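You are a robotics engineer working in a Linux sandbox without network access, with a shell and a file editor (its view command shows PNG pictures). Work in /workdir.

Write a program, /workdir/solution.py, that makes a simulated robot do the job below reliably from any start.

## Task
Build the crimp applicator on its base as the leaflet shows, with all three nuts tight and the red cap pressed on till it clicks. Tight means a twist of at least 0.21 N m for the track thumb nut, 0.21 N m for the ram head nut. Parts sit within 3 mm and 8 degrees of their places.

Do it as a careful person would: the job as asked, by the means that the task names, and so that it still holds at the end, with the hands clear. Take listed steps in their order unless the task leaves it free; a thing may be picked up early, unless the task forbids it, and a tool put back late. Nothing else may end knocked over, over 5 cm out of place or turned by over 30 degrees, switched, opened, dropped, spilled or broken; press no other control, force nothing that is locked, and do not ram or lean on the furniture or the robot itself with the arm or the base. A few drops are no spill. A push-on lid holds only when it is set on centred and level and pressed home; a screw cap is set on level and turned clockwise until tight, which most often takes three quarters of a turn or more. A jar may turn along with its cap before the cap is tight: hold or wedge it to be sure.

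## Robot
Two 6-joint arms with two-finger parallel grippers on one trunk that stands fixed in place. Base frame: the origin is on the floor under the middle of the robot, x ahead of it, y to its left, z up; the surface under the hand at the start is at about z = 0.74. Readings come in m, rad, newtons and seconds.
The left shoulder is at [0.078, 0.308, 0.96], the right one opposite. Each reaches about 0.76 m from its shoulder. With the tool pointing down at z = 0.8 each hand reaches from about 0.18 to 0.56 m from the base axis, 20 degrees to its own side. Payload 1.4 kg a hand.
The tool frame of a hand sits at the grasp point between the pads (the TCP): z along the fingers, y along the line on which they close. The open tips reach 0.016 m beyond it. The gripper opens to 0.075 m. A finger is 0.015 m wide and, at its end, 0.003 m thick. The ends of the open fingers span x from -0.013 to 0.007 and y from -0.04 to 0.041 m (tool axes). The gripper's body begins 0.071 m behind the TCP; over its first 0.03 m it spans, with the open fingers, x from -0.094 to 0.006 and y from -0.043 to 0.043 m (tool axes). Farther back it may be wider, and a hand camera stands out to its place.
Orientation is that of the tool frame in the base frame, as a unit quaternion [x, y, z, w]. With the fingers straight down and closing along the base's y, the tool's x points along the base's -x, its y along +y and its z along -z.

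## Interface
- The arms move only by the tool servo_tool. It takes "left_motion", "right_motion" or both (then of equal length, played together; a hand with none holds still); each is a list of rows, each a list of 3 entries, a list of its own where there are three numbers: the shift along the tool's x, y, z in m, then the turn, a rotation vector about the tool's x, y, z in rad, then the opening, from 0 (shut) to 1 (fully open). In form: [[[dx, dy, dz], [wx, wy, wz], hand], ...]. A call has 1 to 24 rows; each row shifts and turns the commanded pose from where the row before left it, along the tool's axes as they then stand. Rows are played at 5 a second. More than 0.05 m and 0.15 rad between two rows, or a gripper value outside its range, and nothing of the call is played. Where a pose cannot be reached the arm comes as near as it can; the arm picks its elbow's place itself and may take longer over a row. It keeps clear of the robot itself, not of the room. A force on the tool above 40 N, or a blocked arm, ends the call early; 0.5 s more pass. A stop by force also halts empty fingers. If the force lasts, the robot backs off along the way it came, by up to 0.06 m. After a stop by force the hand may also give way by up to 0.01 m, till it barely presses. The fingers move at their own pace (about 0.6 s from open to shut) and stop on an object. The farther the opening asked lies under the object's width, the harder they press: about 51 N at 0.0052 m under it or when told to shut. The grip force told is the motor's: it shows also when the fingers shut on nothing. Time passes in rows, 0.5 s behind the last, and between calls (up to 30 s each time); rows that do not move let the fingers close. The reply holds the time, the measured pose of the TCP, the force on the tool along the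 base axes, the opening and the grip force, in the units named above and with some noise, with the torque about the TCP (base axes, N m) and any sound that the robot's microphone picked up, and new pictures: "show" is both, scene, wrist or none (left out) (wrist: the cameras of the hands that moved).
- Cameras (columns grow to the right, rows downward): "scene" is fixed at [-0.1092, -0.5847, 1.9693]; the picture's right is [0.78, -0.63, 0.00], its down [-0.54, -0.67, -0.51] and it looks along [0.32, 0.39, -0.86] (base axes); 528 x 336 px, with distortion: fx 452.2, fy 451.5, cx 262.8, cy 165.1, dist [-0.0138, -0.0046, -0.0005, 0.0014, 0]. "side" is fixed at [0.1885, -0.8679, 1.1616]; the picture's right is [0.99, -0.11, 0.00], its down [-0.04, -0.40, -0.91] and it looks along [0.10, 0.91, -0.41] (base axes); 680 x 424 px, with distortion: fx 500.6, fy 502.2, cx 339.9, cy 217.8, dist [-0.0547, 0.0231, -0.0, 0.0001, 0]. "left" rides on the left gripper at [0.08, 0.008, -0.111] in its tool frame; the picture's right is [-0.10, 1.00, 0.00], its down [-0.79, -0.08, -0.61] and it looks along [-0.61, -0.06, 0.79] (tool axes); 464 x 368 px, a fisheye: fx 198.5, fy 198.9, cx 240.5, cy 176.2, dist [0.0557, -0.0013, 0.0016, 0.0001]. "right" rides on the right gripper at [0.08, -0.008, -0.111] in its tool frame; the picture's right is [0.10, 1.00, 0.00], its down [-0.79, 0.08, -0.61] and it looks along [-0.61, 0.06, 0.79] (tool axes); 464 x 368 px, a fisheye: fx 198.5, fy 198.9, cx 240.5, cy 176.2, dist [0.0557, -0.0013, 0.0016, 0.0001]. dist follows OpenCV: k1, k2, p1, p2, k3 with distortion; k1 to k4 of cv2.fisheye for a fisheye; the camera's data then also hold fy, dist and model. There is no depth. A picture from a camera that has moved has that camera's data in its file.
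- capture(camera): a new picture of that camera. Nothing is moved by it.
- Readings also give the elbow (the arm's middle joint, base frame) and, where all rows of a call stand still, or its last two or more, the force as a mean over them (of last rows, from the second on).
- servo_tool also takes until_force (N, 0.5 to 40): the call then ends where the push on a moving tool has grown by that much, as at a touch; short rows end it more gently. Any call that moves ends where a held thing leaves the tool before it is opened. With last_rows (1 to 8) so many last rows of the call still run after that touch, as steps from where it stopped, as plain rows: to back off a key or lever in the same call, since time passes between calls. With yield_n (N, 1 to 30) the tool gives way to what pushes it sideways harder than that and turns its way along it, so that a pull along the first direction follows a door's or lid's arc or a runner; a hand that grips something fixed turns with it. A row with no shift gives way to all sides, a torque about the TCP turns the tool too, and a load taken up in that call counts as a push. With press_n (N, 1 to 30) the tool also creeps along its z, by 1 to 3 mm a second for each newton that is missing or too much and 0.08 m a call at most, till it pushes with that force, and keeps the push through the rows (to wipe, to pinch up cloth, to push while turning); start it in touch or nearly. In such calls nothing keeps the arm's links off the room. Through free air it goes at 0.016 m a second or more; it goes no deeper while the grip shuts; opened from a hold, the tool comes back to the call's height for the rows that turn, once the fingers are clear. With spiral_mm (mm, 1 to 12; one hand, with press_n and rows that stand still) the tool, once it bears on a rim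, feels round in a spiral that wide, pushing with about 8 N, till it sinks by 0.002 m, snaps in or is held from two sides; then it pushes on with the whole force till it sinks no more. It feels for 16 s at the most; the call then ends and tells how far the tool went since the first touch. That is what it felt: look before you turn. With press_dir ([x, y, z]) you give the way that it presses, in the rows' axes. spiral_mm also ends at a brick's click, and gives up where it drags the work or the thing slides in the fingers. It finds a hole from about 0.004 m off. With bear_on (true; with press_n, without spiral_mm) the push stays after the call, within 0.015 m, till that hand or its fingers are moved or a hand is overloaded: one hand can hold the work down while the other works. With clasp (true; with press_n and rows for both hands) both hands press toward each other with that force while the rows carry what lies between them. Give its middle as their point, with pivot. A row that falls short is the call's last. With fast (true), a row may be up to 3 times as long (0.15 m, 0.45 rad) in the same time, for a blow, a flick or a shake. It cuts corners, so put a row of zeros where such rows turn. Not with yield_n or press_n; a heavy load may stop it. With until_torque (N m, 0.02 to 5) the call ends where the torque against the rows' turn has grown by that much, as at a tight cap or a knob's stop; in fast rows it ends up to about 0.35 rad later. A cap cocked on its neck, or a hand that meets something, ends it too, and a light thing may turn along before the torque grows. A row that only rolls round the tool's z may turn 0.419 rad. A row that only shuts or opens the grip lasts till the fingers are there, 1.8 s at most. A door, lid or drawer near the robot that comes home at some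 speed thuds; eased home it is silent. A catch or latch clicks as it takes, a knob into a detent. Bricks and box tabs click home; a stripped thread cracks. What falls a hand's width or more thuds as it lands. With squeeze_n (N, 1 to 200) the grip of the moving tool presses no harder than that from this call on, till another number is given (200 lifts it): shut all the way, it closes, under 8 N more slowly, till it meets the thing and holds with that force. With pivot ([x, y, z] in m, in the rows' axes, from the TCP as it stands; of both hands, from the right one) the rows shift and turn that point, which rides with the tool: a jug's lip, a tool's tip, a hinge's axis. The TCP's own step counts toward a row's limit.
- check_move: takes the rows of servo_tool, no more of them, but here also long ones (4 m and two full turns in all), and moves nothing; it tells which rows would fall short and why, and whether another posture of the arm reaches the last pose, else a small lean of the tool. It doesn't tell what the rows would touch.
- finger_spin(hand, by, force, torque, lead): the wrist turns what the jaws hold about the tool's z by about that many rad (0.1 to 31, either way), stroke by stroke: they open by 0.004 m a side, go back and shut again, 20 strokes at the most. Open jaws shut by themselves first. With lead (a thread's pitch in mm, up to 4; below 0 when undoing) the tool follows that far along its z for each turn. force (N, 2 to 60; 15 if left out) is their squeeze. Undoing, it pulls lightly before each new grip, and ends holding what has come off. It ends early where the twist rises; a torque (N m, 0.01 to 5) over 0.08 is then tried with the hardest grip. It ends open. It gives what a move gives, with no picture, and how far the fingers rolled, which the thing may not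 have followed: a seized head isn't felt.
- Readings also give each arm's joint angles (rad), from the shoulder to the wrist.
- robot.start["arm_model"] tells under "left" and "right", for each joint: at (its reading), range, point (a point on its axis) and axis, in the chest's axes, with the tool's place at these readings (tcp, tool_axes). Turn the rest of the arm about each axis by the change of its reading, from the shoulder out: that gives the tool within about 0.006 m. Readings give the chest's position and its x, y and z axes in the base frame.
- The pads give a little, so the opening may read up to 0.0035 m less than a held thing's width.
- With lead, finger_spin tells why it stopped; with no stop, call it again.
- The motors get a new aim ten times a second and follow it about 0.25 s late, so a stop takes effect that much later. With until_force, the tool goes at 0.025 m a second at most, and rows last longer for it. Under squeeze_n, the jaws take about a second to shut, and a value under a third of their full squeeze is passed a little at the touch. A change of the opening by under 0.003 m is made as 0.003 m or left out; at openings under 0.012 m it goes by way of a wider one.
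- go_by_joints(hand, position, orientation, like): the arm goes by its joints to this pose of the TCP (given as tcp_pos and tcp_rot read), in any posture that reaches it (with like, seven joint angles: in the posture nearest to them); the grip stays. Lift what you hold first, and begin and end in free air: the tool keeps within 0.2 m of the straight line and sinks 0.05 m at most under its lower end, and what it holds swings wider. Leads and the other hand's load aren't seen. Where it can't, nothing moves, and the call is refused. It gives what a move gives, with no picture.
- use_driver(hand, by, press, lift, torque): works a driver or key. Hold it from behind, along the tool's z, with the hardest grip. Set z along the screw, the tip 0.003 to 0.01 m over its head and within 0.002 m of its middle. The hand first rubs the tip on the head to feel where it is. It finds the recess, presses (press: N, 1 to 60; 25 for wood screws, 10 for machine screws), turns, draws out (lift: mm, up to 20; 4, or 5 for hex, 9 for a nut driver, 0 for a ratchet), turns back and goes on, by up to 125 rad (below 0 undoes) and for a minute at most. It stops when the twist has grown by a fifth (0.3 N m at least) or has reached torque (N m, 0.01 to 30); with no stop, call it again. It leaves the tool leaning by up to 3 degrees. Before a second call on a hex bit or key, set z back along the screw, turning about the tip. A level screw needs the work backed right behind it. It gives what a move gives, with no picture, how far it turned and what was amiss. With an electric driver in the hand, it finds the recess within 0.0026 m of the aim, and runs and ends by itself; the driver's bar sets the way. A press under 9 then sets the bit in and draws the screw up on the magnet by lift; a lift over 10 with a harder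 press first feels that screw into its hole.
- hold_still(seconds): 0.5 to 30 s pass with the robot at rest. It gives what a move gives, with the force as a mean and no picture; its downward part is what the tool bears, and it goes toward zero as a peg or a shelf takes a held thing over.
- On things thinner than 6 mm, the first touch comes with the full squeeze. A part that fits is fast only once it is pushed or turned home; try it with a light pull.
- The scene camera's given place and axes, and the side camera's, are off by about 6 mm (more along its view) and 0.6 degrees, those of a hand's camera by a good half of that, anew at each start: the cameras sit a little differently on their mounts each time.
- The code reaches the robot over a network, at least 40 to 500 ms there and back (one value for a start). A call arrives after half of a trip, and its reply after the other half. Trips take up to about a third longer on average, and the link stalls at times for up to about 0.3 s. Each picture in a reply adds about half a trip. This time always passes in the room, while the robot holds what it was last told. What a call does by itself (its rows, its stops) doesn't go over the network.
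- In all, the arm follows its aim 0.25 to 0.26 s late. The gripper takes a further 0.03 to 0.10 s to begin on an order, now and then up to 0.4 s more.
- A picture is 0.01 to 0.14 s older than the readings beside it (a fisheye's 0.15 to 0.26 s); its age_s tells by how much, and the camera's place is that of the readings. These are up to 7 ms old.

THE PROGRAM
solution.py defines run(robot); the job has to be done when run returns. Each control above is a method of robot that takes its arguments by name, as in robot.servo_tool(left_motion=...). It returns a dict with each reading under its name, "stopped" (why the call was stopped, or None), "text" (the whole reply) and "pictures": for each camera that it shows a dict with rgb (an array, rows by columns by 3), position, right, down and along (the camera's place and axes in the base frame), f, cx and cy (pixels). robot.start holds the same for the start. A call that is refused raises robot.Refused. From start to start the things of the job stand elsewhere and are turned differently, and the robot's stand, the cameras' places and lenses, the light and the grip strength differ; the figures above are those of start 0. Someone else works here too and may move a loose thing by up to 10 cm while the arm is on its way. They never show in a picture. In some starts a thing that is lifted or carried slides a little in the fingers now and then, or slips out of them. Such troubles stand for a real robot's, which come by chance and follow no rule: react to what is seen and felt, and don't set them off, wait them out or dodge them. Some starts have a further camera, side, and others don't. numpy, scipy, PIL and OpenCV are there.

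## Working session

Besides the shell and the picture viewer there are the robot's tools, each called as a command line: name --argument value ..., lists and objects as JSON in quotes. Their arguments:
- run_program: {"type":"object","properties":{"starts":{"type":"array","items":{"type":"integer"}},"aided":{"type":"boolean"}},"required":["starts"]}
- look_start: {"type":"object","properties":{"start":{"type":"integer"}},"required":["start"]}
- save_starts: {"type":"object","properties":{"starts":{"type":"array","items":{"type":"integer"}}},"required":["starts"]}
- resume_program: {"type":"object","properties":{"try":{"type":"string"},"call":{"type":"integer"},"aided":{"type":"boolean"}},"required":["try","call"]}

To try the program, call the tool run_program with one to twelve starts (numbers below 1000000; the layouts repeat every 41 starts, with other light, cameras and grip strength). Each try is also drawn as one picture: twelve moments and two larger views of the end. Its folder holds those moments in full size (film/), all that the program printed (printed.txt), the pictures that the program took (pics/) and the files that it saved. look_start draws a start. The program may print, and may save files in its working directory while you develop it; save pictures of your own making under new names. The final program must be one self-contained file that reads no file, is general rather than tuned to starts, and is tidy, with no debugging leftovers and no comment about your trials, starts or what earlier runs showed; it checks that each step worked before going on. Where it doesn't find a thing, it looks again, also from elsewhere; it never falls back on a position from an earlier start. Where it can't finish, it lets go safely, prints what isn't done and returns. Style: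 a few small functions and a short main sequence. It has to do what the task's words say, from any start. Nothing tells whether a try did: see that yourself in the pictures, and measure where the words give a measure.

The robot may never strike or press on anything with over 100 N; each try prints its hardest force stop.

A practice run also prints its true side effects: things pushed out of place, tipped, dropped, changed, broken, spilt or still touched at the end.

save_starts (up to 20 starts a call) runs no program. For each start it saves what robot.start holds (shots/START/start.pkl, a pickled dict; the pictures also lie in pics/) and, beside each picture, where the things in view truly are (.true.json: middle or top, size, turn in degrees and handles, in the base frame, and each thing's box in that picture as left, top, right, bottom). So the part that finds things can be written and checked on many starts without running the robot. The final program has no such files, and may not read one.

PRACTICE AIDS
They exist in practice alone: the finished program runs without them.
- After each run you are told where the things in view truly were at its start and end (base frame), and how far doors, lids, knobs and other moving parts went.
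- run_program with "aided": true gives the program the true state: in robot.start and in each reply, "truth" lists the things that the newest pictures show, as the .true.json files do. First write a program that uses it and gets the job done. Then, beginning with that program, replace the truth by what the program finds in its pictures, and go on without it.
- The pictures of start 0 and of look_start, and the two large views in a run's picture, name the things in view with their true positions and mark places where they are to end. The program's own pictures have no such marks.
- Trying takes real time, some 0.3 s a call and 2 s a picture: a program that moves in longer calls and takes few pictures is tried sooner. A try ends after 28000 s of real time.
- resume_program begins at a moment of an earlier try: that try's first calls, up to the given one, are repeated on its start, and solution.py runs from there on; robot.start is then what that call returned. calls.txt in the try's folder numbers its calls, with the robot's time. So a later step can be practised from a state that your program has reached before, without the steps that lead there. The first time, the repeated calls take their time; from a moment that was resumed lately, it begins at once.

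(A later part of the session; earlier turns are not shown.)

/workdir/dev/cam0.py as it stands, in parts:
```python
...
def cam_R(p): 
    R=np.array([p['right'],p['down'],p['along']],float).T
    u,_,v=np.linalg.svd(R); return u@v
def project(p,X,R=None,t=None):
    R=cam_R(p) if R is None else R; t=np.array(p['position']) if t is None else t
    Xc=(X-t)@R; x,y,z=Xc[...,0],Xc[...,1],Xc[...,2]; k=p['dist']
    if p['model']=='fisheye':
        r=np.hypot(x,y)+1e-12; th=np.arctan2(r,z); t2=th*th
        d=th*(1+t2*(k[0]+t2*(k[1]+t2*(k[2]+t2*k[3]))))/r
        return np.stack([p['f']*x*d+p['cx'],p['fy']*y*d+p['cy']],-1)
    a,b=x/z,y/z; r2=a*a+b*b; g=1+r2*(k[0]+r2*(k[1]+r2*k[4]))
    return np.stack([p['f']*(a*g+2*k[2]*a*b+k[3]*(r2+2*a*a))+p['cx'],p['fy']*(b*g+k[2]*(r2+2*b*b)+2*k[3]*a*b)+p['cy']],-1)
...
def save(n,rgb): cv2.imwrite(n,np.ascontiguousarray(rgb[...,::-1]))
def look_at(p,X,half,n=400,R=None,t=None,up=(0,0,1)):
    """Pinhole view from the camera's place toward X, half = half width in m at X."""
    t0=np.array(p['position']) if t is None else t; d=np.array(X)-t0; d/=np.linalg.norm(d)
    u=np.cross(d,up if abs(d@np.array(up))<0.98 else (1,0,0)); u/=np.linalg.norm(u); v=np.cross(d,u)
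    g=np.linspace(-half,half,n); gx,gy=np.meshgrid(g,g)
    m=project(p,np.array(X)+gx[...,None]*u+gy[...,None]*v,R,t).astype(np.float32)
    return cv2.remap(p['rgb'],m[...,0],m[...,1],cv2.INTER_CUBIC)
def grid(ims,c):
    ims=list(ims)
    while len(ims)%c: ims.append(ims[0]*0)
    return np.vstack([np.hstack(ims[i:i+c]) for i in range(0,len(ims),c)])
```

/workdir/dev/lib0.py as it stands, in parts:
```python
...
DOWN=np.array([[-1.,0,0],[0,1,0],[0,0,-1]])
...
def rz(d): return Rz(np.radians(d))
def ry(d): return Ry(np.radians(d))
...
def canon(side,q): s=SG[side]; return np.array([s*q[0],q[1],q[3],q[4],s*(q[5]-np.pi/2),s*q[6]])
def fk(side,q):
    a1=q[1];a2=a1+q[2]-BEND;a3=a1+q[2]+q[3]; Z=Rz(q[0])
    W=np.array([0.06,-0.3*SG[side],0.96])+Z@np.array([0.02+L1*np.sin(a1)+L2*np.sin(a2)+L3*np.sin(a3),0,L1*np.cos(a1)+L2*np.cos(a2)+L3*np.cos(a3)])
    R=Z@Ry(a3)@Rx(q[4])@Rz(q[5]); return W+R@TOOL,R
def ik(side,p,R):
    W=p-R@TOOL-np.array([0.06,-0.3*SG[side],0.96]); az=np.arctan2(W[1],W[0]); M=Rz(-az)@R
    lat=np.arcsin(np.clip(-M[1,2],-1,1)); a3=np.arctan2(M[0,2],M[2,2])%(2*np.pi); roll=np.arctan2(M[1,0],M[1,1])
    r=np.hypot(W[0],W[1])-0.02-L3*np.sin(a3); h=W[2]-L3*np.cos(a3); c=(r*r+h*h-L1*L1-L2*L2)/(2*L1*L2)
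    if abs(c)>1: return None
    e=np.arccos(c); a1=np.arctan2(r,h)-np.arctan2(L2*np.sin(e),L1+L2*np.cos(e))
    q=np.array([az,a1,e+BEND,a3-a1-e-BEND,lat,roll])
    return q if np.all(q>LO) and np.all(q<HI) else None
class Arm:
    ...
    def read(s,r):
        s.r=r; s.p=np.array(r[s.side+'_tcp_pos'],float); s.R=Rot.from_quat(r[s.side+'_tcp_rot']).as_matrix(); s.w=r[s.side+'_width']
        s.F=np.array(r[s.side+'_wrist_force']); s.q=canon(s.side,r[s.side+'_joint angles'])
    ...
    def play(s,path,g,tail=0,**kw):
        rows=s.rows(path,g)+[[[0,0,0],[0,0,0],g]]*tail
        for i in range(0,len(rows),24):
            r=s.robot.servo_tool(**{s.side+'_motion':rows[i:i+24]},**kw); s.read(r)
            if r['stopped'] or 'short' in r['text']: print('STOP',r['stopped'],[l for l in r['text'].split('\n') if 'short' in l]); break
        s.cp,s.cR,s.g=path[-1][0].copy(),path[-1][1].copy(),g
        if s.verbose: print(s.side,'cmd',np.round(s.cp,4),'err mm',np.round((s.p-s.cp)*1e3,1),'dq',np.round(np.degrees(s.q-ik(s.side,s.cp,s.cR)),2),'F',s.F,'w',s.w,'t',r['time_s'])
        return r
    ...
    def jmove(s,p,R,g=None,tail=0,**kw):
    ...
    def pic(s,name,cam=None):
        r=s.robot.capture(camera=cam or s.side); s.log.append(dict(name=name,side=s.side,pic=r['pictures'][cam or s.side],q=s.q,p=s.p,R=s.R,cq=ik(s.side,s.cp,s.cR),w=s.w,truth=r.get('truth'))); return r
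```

View /workdir/v/a.png

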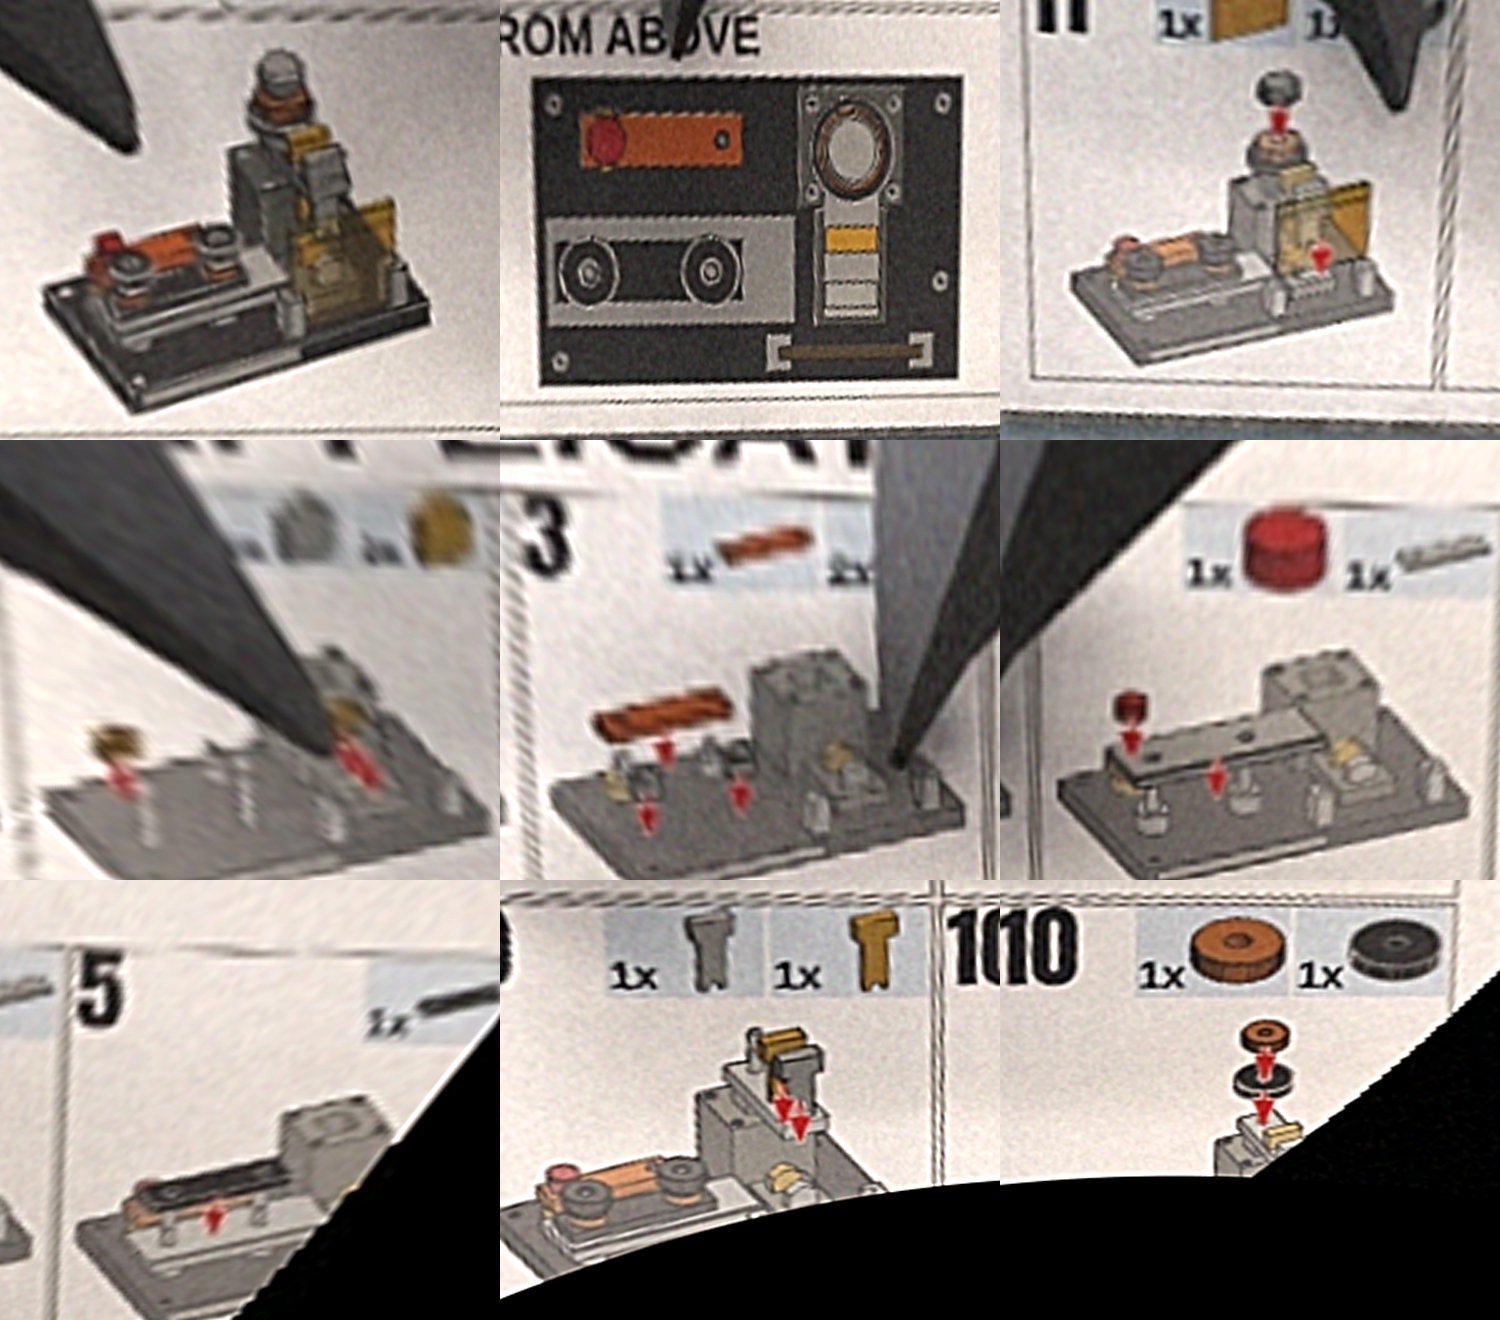

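```bash
cd /workdir; python3 - <<'E'
import pickle,sys,numpy as np
sys.path.insert(0,'dev'); from cam0 import *
L=pickle.load(open('runs/007_start0/log.pkl','rb'))
B=np.array([0.435,0.02,0.775])
ims=[]
for i in (12,13,19,20,47,54):
    a=look_at(L[i]['pic'],B,0.13,640).astype(np.float32)
    a=(255*(a/255)**0.7).astype(np.uint8); cv2.putText(a,str(i),(5,25),0,0.8,(255,255,0),2); ims.append(a)
save('v/a.png',grid(ims,3))
E
```

```text
(no output)
```

View /workdir/v/a.png

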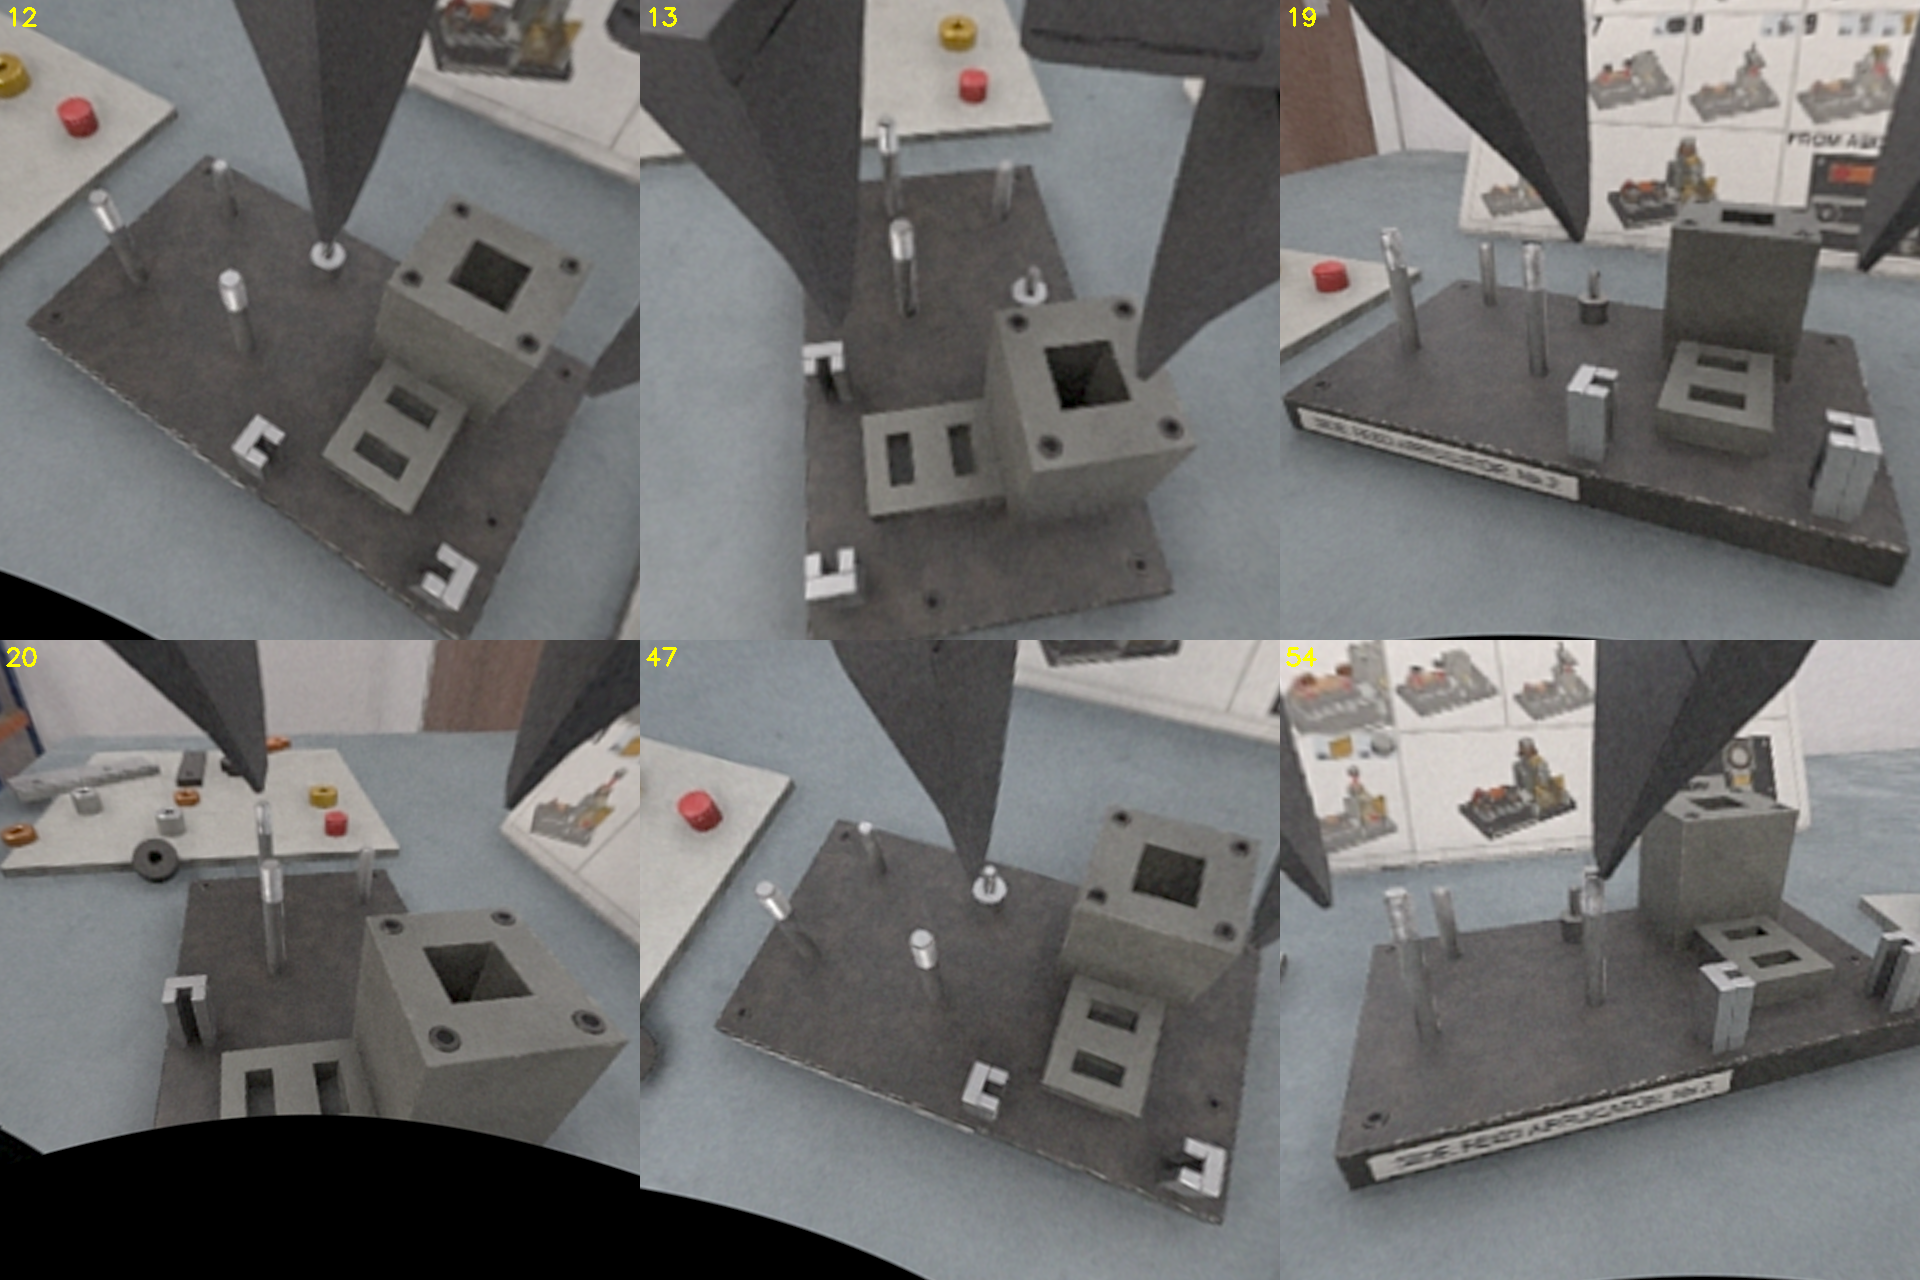

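```bash
cd /workdir; cat > dev/ba0.py <<'E'
import pickle,sys,numpy as np
sys.path.insert(0,'dev'); from cam0 import *
from scipy.optimize import least_squares
from scipy.spatial.transform import Rotation as Rot
L=pickle.load(open('runs/007_start0/log.pkl','rb'))
B=np.array([0.435,0.02,0.775])
O={12:"pBL 209 156 pFL 27 322 sBL 461 209 sBR 570 265 sFL 412 277 sFR 528 343 hBL 480 239 hBR 532 265 hFR 503 311 hFL 449 282 aFL 323 453 aFR 411 512 aBR 468 405 aBL 386 358 wBL 397 382 wBR 439 406 wFR 426 429 wFL 385 404 iBL 366 430 iBR 407 456 iFR 394 481 iFL 353 454 st1 98 197 st2 230 276 piv 220 164 qFL 55 316 qFR 491 521 qBR 565 372 tBL 452 194 tBR 594 261 col 328 256 lFL 232 455 lFR 258 472 lBL 257 413 lBR 285 429 rFL 422 590 rFR 455 611 rBR 477 562 rBL 446 543",
13:"sBL 1123 309 sBR 1170 428 sFL 1018 322 sFR 1050 446 hFL 1045 346 hBL 1108 340 hBR 1132 399 hFR 1062 408 tFL 995 310 tBL 1134 296 tBR 1196 445 tFR 1034 472 aFL 863 414 aFR 872 518 iFL 886 434 iBL 911 432 iBR 914 483 iFR 889 486 wFL 947 425 wBL 970 423 wBR 977 472 wFR 952 475 st1 886 123 st2 902 227 piv 1006 163 stop 1033 267 col 1030 291 pBL 1031 166 pBR 1172 592 qFR 931 601 qBR 1140 564",
19:"pFL 1284 398 pFR 1905 549 bFR 1893 586 bFL 1294 428 pBR 1853 336 pBL 1458 282 st1 1389 232 st2 1531 244 piv 1486 243 stop 1594 272 col 1593 300 tFL 1670 222 tFR 1820 237 aFL 1659 405 aFR 1773 426 aBL 1678 341 aBR 1773 347 lFL 1568 390 lFR 1604 394 rFL 1826 443 rFR 1866 452",
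20:"sFL 391 926 sBL 503 917 sBR 589 1021 sFR 444 1038 hFL 423 946 hBL 487 941 hBR 531 995 hFR 452 1003 tFL 367 917 tBL 514 908 tBR 627 1042 tFR 428 1066 st2 272 864 st1 263 802 piv 368 848 pFL 192 879 pBL 386 870 aFL 221 1052 lFL 166 978 lBL 207 975 lBR 206 998 lFR 163 1001",
47:"sBL 1121 818 sBR 1241 846 sFL 1097 895 sFR 1225 931 hBL 1146 843 hBR 1206 858 hFR 1199 908 hFL 1134 891 pFL 717 1025 pBL 838 820 pFR 1222 1221 st1 765 888 st2 921 938 piv 865 827 stop 989 871 col 989 890 aFL 1043 1081 aFR 1141 1116 aBR 1166 1001 aBL 1073 977 wBL 1092 999 wBR 1138 1012 wFR 1134 1034 wFL 1087 1020 iBL 1077 1049 iBR 1125 1064 iFR 1120 1087 iFL 1071 1072 lFL 962 1108 lFR 994 1119 lBL 977 1063 lBR 1009 1072 rFL 1179 1187 rFR 1215 1198 rBR 1225 1147 rBL 1188 1137 qFL 741 1013 qFR 1214 1102",
54:"pFL 1336 1156 bFL 1351 1190 pBL 1377 945 st1 1394 893 st2 1592 872 piv 1441 889 tFL 1677 822 tFR 1796 811 aFL 1760 992 aFR 1832 968 lFL 1720 988 lFR 1751 983"}
obs=[];names=[]
for k,(i,s) in enumerate(O.items()):
    p=L[i]['pic']; t0=np.array(p['position']); d=B-t0; d/=np.linalg.norm(d); u=np.cross(d,(0,0,1) if abs(d[2])<.98 else (1,0,0)); u/=np.linalg.norm(u); v=np.cross(d,u)
    w=s.split()
    for n,x,y in zip(w[::3],w[1::3],w[2::3]):
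        X=B+(int(x)%640/639*2-1)*.13*u+(int(y)%640/639*2-1)*.13*v
        if n not in names: names.append(n)
        obs.append((k,names.index(n),project(p,X)))
P=[L[i]['pic'] for i in O]; B0=np.array([0.435,0.02,0.74])
def res(x):
    c=x[:36].reshape(6,6); X=x[36:].reshape(-1,3); r=[]
    Rs=[Rot.from_rotvec(c[k,3:]).as_matrix()@cam_R(P[k]) for k in range(6)]
    for k,j,u in obs: r.append(project(P[k],B0+X[j],Rs[k],P[k]['position']+c[k,:3])-u)
    g=lambda n:X[names.index(n)]
    for n,a,b in(('pFL',-1,1),('pFR',-1,-1),('pBL',1,1),('pBR',1,-1)): r.append((g(n)[:2]-[a*.06,b*.105])*2e3)
    r.append(np.array([g(n)[2]-.076 for n in('tFL','tFR','tBL','tBR')])*2e3)
    r.append(c.ravel()*5)
    return np.concatenate(r)
x=np.concatenate([np.zeros(36),np.tile([0,0,.03],len(names))])
s=least_squares(res,x,loss='soft_l1',f_scale=.5); print(np.std(s.fun))
np.set_printoptions(precision=1,suppress=True)
for k,i in enumerate(O): print(i,s.x[6*k:6*k+3]*1e3,np.degrees(s.x[6*k+3:6*k+6]))
print('; '.join(f'{n} {s.x[36+3*j:39+3*j]*1e3}' for n,j in sorted(zip(names,range(99)))))
E
python3 dev/ba0.py; python3 - <<'E'
import pickle,sys,numpy as np
sys.path.insert(0,'dev'); from cam0 import *
L=pickle.load(open('runs/007_start0/log.pkl','rb'))
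T={}
def truth(l): 
    t=l['truth']; return t
ims=[]
def best(name,X,idx,half,n=3):
    c=[]
    for i in idx:
        p=L[i]['pic']; XX=np.array(X if X is not None else [t['centre'] for t in L[i]['truth'] if t['name']==name][0] if any(t['name']==name for t in L[i]['truth']) else [9,9,9])
        u=project(p,XX); d=np.linalg.norm(XX-p['position'])
        if 20<u[0]<440 and 15<u[1]<175: c.append((d,i,XX))
    for d,i,XX in sorted(c,key=lambda a:a[0])[:n]:
        a=look_at(L[i]['pic'],XX,half,300); a=(255*(a/255)**0.7).astype(np.uint8); cv2.putText(a,f'{i} {d*1e3:.0f}',(5,20),0,0.6,(255,255,0),1); ims.append(a)
    while len(ims)%n: ims.append(ims[0]*0)
lm=range(57,69); rm=range(22,37)
best('',[0.335,0.172,0.752],lm,0.03); best('',[0.40,0.335,0.754],lm,0.03); best('',[0.47,0.21,0.754],lm,0.03);best('track spacer',None,lm,0.03)
best('applicator ram',None,rm,0.07);best('insulation anvil',None,rm,0.03);best('wire anvil',None,rm,0.03);best('wire dial',None,rm,0.035)
save('v/a.png',grid(ims,6))
E
```

```text
0.5410282983774702
12 [ 1.3 -1.3 -7.5] [-0.1 -1.8  0.1]
13 [ 0.2  3.1 -5.1] [-0.  -1.5  0.4]
19 [-1.1 -2.9 -3.7] [ 0.5 -1.6  0.6]
20 [-0.6  4.1  0.6] [-0.4 -1.7  0.6]
47 [6.  2.7 0.2] [2.4 2.2 2.2]
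54 [ 0.8  5.2 -3.6] [1.2 1.4 1.9]
aBL [  8.5 -32.   27.9]; aBR [  8.2 -68.   31.9]; aFL [-37.3 -33.   29. ]; aFR [-36.3 -69.3  28.3]; bFL [-61.5 104.5   2.5]; bFR [ -45.3 -112.4  -16.8]; col [36.9 14.5 27.4]; hBL [ 41.4 -40.9  76.9]; hBR [ 42.8 -60.4  75.7]; hFL [ 21.7 -40.8  76.8]; hFR [ 22.4 -60.4  75.5]; iBL [-20.3 -41.2  27.7]; iBR [-20.6 -59.1  29.4]; iFL [-29.7 -41.5  28. ]; iFR [-29.8 -59.4  27.7]; lBL [-41.5  -8.4  42.5]; lBR [-41.  -20.   42.8]; lFL [-56.5  -9.3  43. ]; lFR [-55.8 -20.4  43.1]; pBL [ 59.9 105.   16.2]; pBR [  59.9 -105.1   15.8]; pFL [-60.  105.1  15.9]; pFR [ -59.9 -105.    15.4]; piv [35.8 70.1 50.5]; qBR [ 51.2 -95.5  17.3]; qFL [-50.5  98.2  15.2]; qFR [-19.9 -95.6  17.9]; rBL [-40.2 -82.2  38.9]; rBR [-40.8 -91.5  45.3]; rFL [-56.6 -81.2  41.9]; rFR [-55.7 -92.2  41. ]; sBL [ 50.1 -30.3  76.7]; sBR [ 50.4 -70.6  76.8]; sFL [ 16.2 -30.2  76.1]; sFR [ 16.3 -70.7  76.1]; st1 [-15.4  80.9  70.5]; st2 [-15.   20.   70.5]; stop [36.2 14.3 42.7]; tBL [ 55.9 -25.1  76. ]; tBR [ 56.1 -76.5  76. ]; tFL [ 10.3 -24.7  76. ]; tFR [ 10.5 -77.   76. ]; wBL [  1.4 -41.3  29. ]; wBR [  1.2 -59.3  29.9]; wFL [ -7.7 -41.6  28.5]; wFR [ -8.  -59.6  29.7]
```

View /workdir/v/a.png

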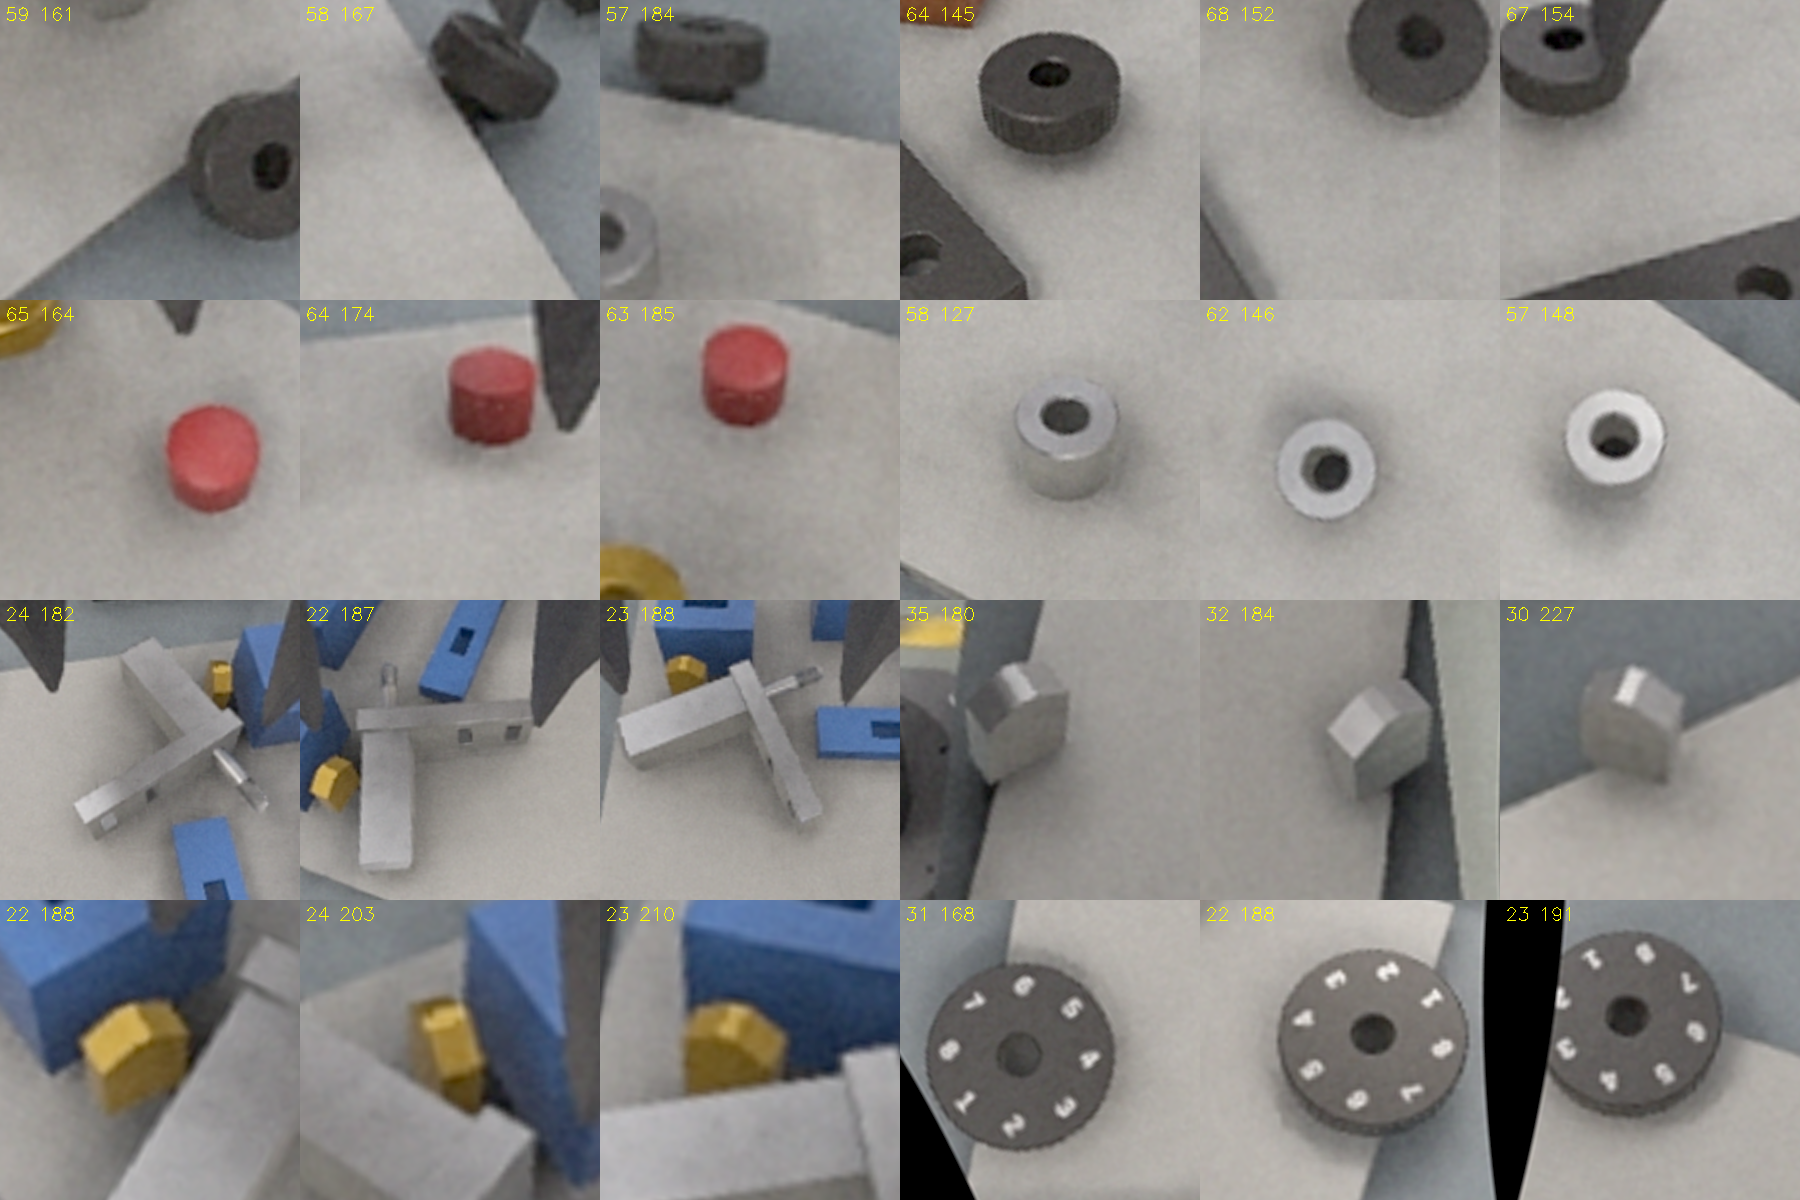

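```bash
cd /workdir; cat >> dev/lib0.py <<'E'
def jac(side,q):
    p,R=fk(side,q); J=np.zeros((6,6))
    for j in range(6):
        d=np.zeros(6); d[j]=1e-6; p1,R1=fk(side,q+d); J[:3,j]=(p1-p)/1e-6; J[3:,j]=Rot.from_matrix(R1@R.T).as_rotvec()/1e-6
    return J
def fineq(side,r):
    q=canon(side,r[side+'_joint angles']); p,R=fk(side,q); J=jac(side,q)
    e=np.concatenate([(np.array(r[side+'_tcp_pos'])-p)/1e-4,Rot.from_matrix(Rot.from_quat(r[side+'_tcp_rot']).as_matrix()@R.T).as_rotvec()/1.2e-3,np.zeros(6)])
    A=np.vstack([J[:3]/1e-4,J[3:]/1.2e-3,np.eye(6)/7e-4]); return q+np.linalg.lstsq(A,e,rcond=None)[0]
E
cat > solution.py <<'E'
import sys,os
sys.path.insert(0,'/workdir/dev')
from lib0 import *
def run(robot):
    t0=time.time()
    R=Arm(robot,'right'); L=Arm(robot,'left'); R.verbose=L.verbose=False
    out=[]
    for a,p,Rr in ((R,[0.39,-0.06,0.85],rz(40)@DOWN),(R,[0.5,-0.02,0.86],rz(30)@ry(-30)@DOWN),(L,[0.39,0.1,0.85],rz(-40)@DOWN)):
        if a is L: R.jmove([0.3,-0.3,0.95],DOWN)
        p=np.array(p); a.jmove(p,Rr)
        r=robot.go_by_joints(hand=a.side,position=p.tolist(),orientation=Rot.from_matrix(Rr).as_quat().tolist()); a.read(r)
        print(r['time_s'],[l for l in r['text'].split('\n') if ':' not in l or len(l)>90])
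        q0=ik(a.side,p,Rr)
        seq=list(np.arange(0,2.01,0.25))+list(np.arange(1.75,-2.01,-0.25))+list(np.arange(-1.5,0.1,0.5))+[0.4,0.5,0.6,0.7,0.8,0.9,1.0,1.1,1.2,1.3,1.4]
        for i,d in enumerate(seq):
            qc=q0+np.radians(d)*np.array([1,1,-1,1,1,1])
            r=a.play([fk(a.side,qc)],1.0)
            rec=dict(side=a.side,qc=qc,q=fineq(a.side,r),F=r[a.side+'_wrist_force'],T=r[a.side+'_ft_torque'],q0=q0,t=r['time_s'])
            if i%2==0: a.pic('h'); a.log[-1]['q']=rec['q']
            out.append(rec)
        print(time.time()-t0)
    pickle.dump((out,R.log+L.log),open('log.pkl','wb'))
E
```

```text
(no output)
```

run_program --starts '[41]'

```text
start 41: the program ran to its end; ended at 110 s after 187 calls; force stops 0; side effects: none; picture: runs/008_start41/film.png
truly, at the start (base frame, m): applicator base middle [0.435, 0.02, 0.778], turned -90.0 degrees; track spacer middle [0.285, 0.26, 0.756], turned -90.0 degrees; drag washer middle [0.361, 0.272, 0.752], turned 148.0 degrees; track spacer middle [0.355, 0.213, 0.756], turned -45.0 degrees; drag washer middle [0.251, 0.209, 0.752], turned 81.0 degrees; feed track middle [0.266, 0.334, 0.753], turned 31.0 degrees; strip guide middle [0.36, 0.355, 0.752], turned -90.0 degrees; pivot bush middle [0.477, 0.26, 0.754], turned -90.0 degrees; feed lever middle [0.431, 0.416, 0.753], turned -139.0 degrees; applicator ram middle [0.387, -0.196, 0.761], turned -66.0 degrees; wire anvil middle [0.429, -0.166, 0.761], turned -96.0 degrees; wire crimper middle [0.477, -0.265, 0.779], turned -90.0 degrees; insulation anvil middle [0.252, -0.327, 0.761], turned -137.0 degrees; insulation crimper middle [0.477, -0.335, 0.779], turned -90.0 degrees; wire dial middle [0.293,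 -0.138, 0.753], turned -130.0 degrees; insulation dial middle [0.26, -0.205, 0.753], turned 51.0 degrees
truly, at the end (base frame, m): applicator base middle [0.435, 0.02, 0.778], turned -90.0 degrees; track spacer middle [0.285, 0.26, 0.756], turned -90.0 degrees; drag washer middle [0.361, 0.272, 0.752], turned 148.0 degrees; track spacer middle [0.355, 0.213, 0.756], turned -45.0 degrees; drag washer middle [0.251, 0.209, 0.752], turned 81.0 degrees; feed track middle [0.266, 0.334, 0.753], turned 31.0 degrees; strip guide middle [0.36, 0.355, 0.752], turned -90.0 degrees; pivot bush middle [0.477, 0.26, 0.754], turned -90.0 degrees; feed lever middle [0.431, 0.416, 0.753], turned -139.0 degrees; applicator ram middle [0.387, -0.196, 0.761], turned -66.0 degrees; wire anvil middle [0.429, -0.166, 0.761], turned -96.0 degrees; wire crimper middle [0.477, -0.265, 0.779], turned -90.0 degrees; insulation anvil middle [0.252, -0.327, 0.761], turned -137.0 degrees; insulation crimper middle [0.477, -0.335, 0.779], turned -90.0 degrees; wire dial middle [0.293, -0.138, 0.753], turned -130.0 degrees; insulation dial middle [0.26, -0.205, 0.753], turned 51.0 degrees
2.8 []
22.416486501693726
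38.8 []
41.791022300720215
77.6 []
62.997721433639526
```

```bash
cd /workdir; cat >> dev/cam0.py <<'E'
COL=[(220,0,0),(0,150,0),(0,0,230),(200,140,0),(160,0,200),(0,170,170),(90,90,90)]
def plot(curves,W=300,H=220,title=''):
    im=np.full((H,W,3),255,np.uint8); xs=np.concatenate([c[0] for c in curves]); ys=np.concatenate([c[1] for c in curves])
    x0,x1,y0,y1=xs.min(),xs.max()+1e-9,ys.min(),ys.max()+1e-9
    f=lambda x,y:np.stack([10+(np.array(x)-x0)/(x1-x0)*(W-20),H-14-(np.array(y)-y0)/(y1-y0)*(H-34)],-1).astype(np.int32)
    if y0<0<y1: cv2.polylines(im,[f([x0,x1],[0,0])],False,(200,200,200))
    for k,c in enumerate(curves):
        P=f(c[0],c[1])
        if len(c)<3: cv2.polylines(im,[P],False,COL[k%7],1,cv2.LINE_AA)
        for p in P: cv2.circle(im,tuple(map(int,p)),2,COL[k%7],-1)
    cv2.putText(im,f'{title} y[{y0:.3g},{y1:.3g}]',(3,12),0,0.42,(0,0,0)); cv2.putText(im,f'x[{x0:.3g},{x1:.3g}]',(3,H-2),0,0.38,(0,0,0)); cv2.rectangle(im,(0,0),(W-1,H-1),(0,0,0)); return im
E
python3 - <<'E'
import pickle,sys,numpy as np
sys.path.insert(0,'dev'); from cam0 import *; from lib0 import *
out,_=pickle.load(open('runs/008_start41/log.pkl','rb')); n=len(out)//3
ims=[]
for k in range(3):
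    o=out[k*n:k*n+n]; qc=np.degrees([r['qc']-r['q0'] for r in o]); q=np.degrees([r['q']-r['q0'] for r in o])
    tau=np.array([jac(r['side'],r['q']).T@np.r_[r['F'],r['T']] for r in o])
    kp=[np.polyfit(np.radians(q-qc)[:,j],tau[:,j],1) for j in range(6)]; print(np.round(kp,2).T)
    for j in range(6): ims.append(plot([(qc[:,j],q[:,j]-qc[:,j])],title=f'j{j}'))
save('v/a.png',grid(ims,6))
E
```

```text
[[ 2.380e+01 -9.580e+00  5.905e+01 -5.595e+01 -5.170e+00  3.530e+00]
 [-6.000e-02  5.000e-02 -1.400e-01  0.000e+00  2.000e-02 -1.000e-02]]
[[ 3.704e+01  2.060e+00  3.922e+01 -3.499e+01 -5.230e+00  5.740e+00]
 [-3.000e-02  8.000e-02  6.000e-02  1.200e-01  0.000e+00 -1.000e-02]]
[[ 7.620e+00 -1.185e+01  5.448e+01 -4.714e+01 -1.290e+00  4.040e+00]
 [ 1.000e-02 -1.000e-02  0.000e+00  4.000e-02 -0.000e+00  0.000e+00]]
```

View /workdir/v/a.png

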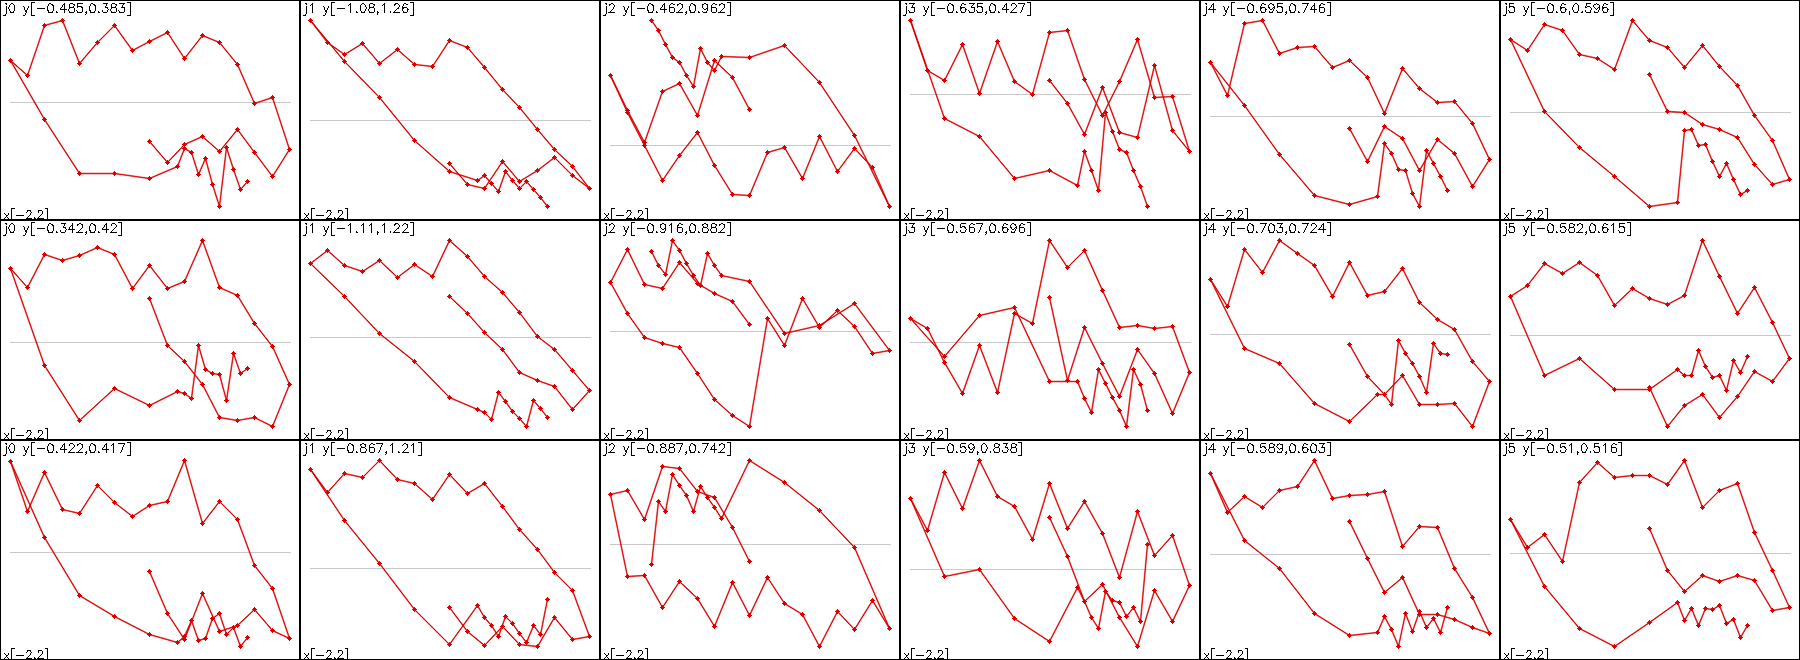

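```bash
cd /workdir; python3 - <<'E'
import pickle,sys,numpy as np
sys.path.insert(0,'dev'); from cam0 import *; from lib0 import *
np.set_printoptions(precision=2,suppress=True,linewidth=200)
out,_=pickle.load(open('runs/008_start41/log.pkl','rb')); n=len(out)//3
for k in (0,):
    o=out[k*n:k*n+n]
    for r in o[:14]+o[-13:]:
        p=fk(r['side'],r['q'])[0]; pc=fk(r['side'],r['qc'])[0]
        print('%5.2f'%np.degrees(r['qc']-r['q0'])[0],np.degrees(r['q']-r['q0']),(p-pc)*1e3,r['F'],r['T'],jac(r['side'],r['q']).T@np.r_[r['F'],r['T']])
E
```

```text
 0.00 [-0.18 -0.54  0.28  0.08 -0.1   0.25] [-0.13 -1.12  2.73] [-0.1, -0.8, 0.2] [-0.02, 0.04, -0.02] [-0.26  0.03  0.17  0.19  0.09 -0.  ]
 0.25 [-0.03 -0.55  0.27  0.2  -0.1   0.26] [-0.2  -1.38  3.52] [-0.1, -1.6, 0.1] [0.01, 0.04, 0.0] [-0.5   0.1   0.31  0.28  0.17 -0.05]
 0.50 [ 0.3  -0.35  0.15  0.28  0.42  0.5 ] [ 0.04 -1.43  3.29] [-2.4, -2.2, -0.2] [-0.01, -0.03, -0.03] [-0.18  0.41  0.98  0.75  0.08  0.02]
 0.75 [ 0.59  0.23 -0.52  0.79  0.58  0.68] [ 0.1  -0.78  2.71] [-0.7, -2.3, -0.8] [0.04, -0.01, 0.02] [-0.56  0.49  0.7   0.4   0.21 -0.08]
 1.00 [ 0.77  0.24 -0.53  0.79  0.58  0.89] [ 0.22 -0.43  3.31] [-1.3, -1.9, 0.6] [0.05, 0.04, 0.03] [-0.27  0.01  0.53  0.55  0.06 -0.06]
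 1.25 [ 1.12  0.62 -0.83  1.    1.07  1.09] [ 0.39 -0.34  2.6 ] [-2.1, -1.0, 0.0] [0.01, 0.03, 0.01] [ 0.2   0.27  0.69  0.56 -0.11  0.02]
 1.50 [ 1.26  1.03 -1.48  1.67  1.22  1.17] [ 0.75 -0.82  3.22] [-1.1, -1.3, 0.1] [0.03, 0.02, 0.02] [-0.13  0.14  0.47  0.4   0.02 -0.03]
 1.75 [ 1.4   1.06 -1.48  1.55  1.21  1.29] [ 1.38 -0.5   3.52] [-0.6, -0.7, -0.2] [0.01, 0.01, 0.03] [-0.05  0.18  0.31  0.21  0.02 -0.04]
 2.00 [ 1.78  1.15 -1.46  1.68  1.66  1.57] [ 0.76 -0.58  3.6 ] [-0.7, 0.0, 0.3] [0.0, 0.0, 0.01] [ 0.18 -0.05  0.1   0.15 -0.07  0.01]
 1.75 [ 1.77  1.17 -1.5   1.74  1.69  1.57] [-0.18  0.07  3.03] [-2.6, -3.1, -0.2] [0.04, 0.04, 0.03] [-0.33  0.52  1.21  0.94  0.08 -0.06]
 1.50 [ 1.49  1.13 -1.5   1.49  1.62  1.48] [0.84 0.16 2.48] [1.9, 2.0, 0.1] [-0.04, -0.03, -0.02] [ 0.16 -0.34 -0.82 -0.65 -0.02  0.03]
 1.25 [ 1.42  1.14 -1.52  1.56  1.36  1.42] [-0.42  1.    1.92] [1.7, 1.1, 0.7] [0.0, -0.03, -0.02] [-0.08 -0.52 -0.76 -0.47  0.05  0.01]
 1.00 [ 1.28  1.16 -1.07  1.07  1.22  1.3 ] [-1.14  1.1  -0.76] [1.2, 0.4, 0.3] [0.0, 0.01, 0.0] [-0.16 -0.24 -0.41 -0.26  0.06 -0.02]
 0.75 [ 1.06  1.13 -0.65  0.63  1.12  1.18] [-1.52  0.7  -3.02] [1.3, 0.5, -0.5] [0.01, 0.0, 0.01] [-0.14  0.03 -0.31 -0.35  0.06 -0.03]
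-0.50 [-0.83 -0.75  1.27 -0.98 -1.11 -0.91] [-0.68 -1.62 -1.41] [-1.2, -1.9, 0.4] [0.05, -0.02, 0.06] [-0.29  0.03  0.5   0.47  0.11 -0.09]
 0.00 [-0.36 -0.65  0.68 -0.43 -0.68 -0.6 ] [ 0.24 -1.1   1.63] [-1.4, -1.6, 0.5] [0.01, 0.0, 0.02] [-0.17  0.03  0.51  0.51  0.07 -0.03]
 0.40 [ 0.1  -0.35  0.29 -0.12 -0.22 -0.18] [ 0.52 -0.59  2.26] [-0.7, -1.4, -0.7] [0.02, 0.05, 0.01] [-0.28  0.45  0.58  0.33  0.07 -0.04]
 0.50 [ 0.29 -0.2   0.08  0.18  0.29  0.38] [ 0.35 -1.    2.42] [-0.9, -1.7, -0.3] [0.02, 0.01, 0.01] [-0.33  0.3   0.57  0.4   0.11 -0.04]
 0.60 [ 0.37 -0.19  0.04  0.17  0.31  0.49] [ 0.55 -0.72  2.74] [-1.5, -1.6, -0.3] [-0.01, 0.03, 0.01] [-0.15  0.38  0.73  0.54  0.05 -0.02]
 0.70 [ 0.36 -0.2   0.04  0.15  0.29  0.49] [ 0.95 -1.03  3.  ] [-0.9, -1.1, 0.7] [0.03, -0.02, 0.01] [-0.13 -0.16  0.23  0.33  0.05 -0.02]
 0.80 [ 0.54  0.16 -0.35  0.7   0.38  0.6 ] [-0.04 -1.03  2.67] [-1.9, -1.9, 0.0] [-0.01, 0.0, 0.02] [-0.14  0.3   0.79  0.64  0.07 -0.03]
 0.90 [ 0.51  0.15 -0.37  0.69  0.3   0.59] [ 0.39 -1.27  3.  ] [-1.9, -2.0, -0.7] [0.02, 0.01, 0.03] [-0.16  0.56  0.94  0.62  0.05 -0.04]
 1.00 [ 0.51  0.15 -0.37  0.69  0.3   0.59] [ 0.77 -1.61  3.24] [-1.4, -1.6, 0.3] [0.02, -0.03, 0.01] [-0.17  0.08  0.52  0.48  0.08 -0.02]
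 1.10 [ 0.89  0.33 -0.42  0.77  0.83  0.77] [ 0.1  -1.16  2.56] [-1.4, -1.7, 0.4] [0.05, 0.03, 0.01] [-0.2   0.08  0.55  0.53  0.03 -0.03]
 1.20 [ 0.89  0.33 -0.42  0.77  0.83  0.77] [ 0.48 -1.5   2.8 ] [-0.7, -1.9, 0.4] [0.0, 0.01, 0.03] [-0.42  0.04  0.43  0.44  0.18 -0.07]
 1.30 [ 0.89  0.33 -0.42  0.78  0.83  0.78] [ 0.77 -1.83  3.03] [-0.6, -0.8, -0.6] [0.01, 0.03, 0.02] [-0.1   0.36  0.42  0.22  0.02 -0.03]
 1.40 [ 1.03  0.32 -0.44  0.77  0.82  0.9 ] [ 0.63 -1.21  3.36] [-1.0, -1.2, -0.2] [0.05, 0.01, -0.01] [-0.16  0.22  0.47  0.33  0.01 -0.  ]
```

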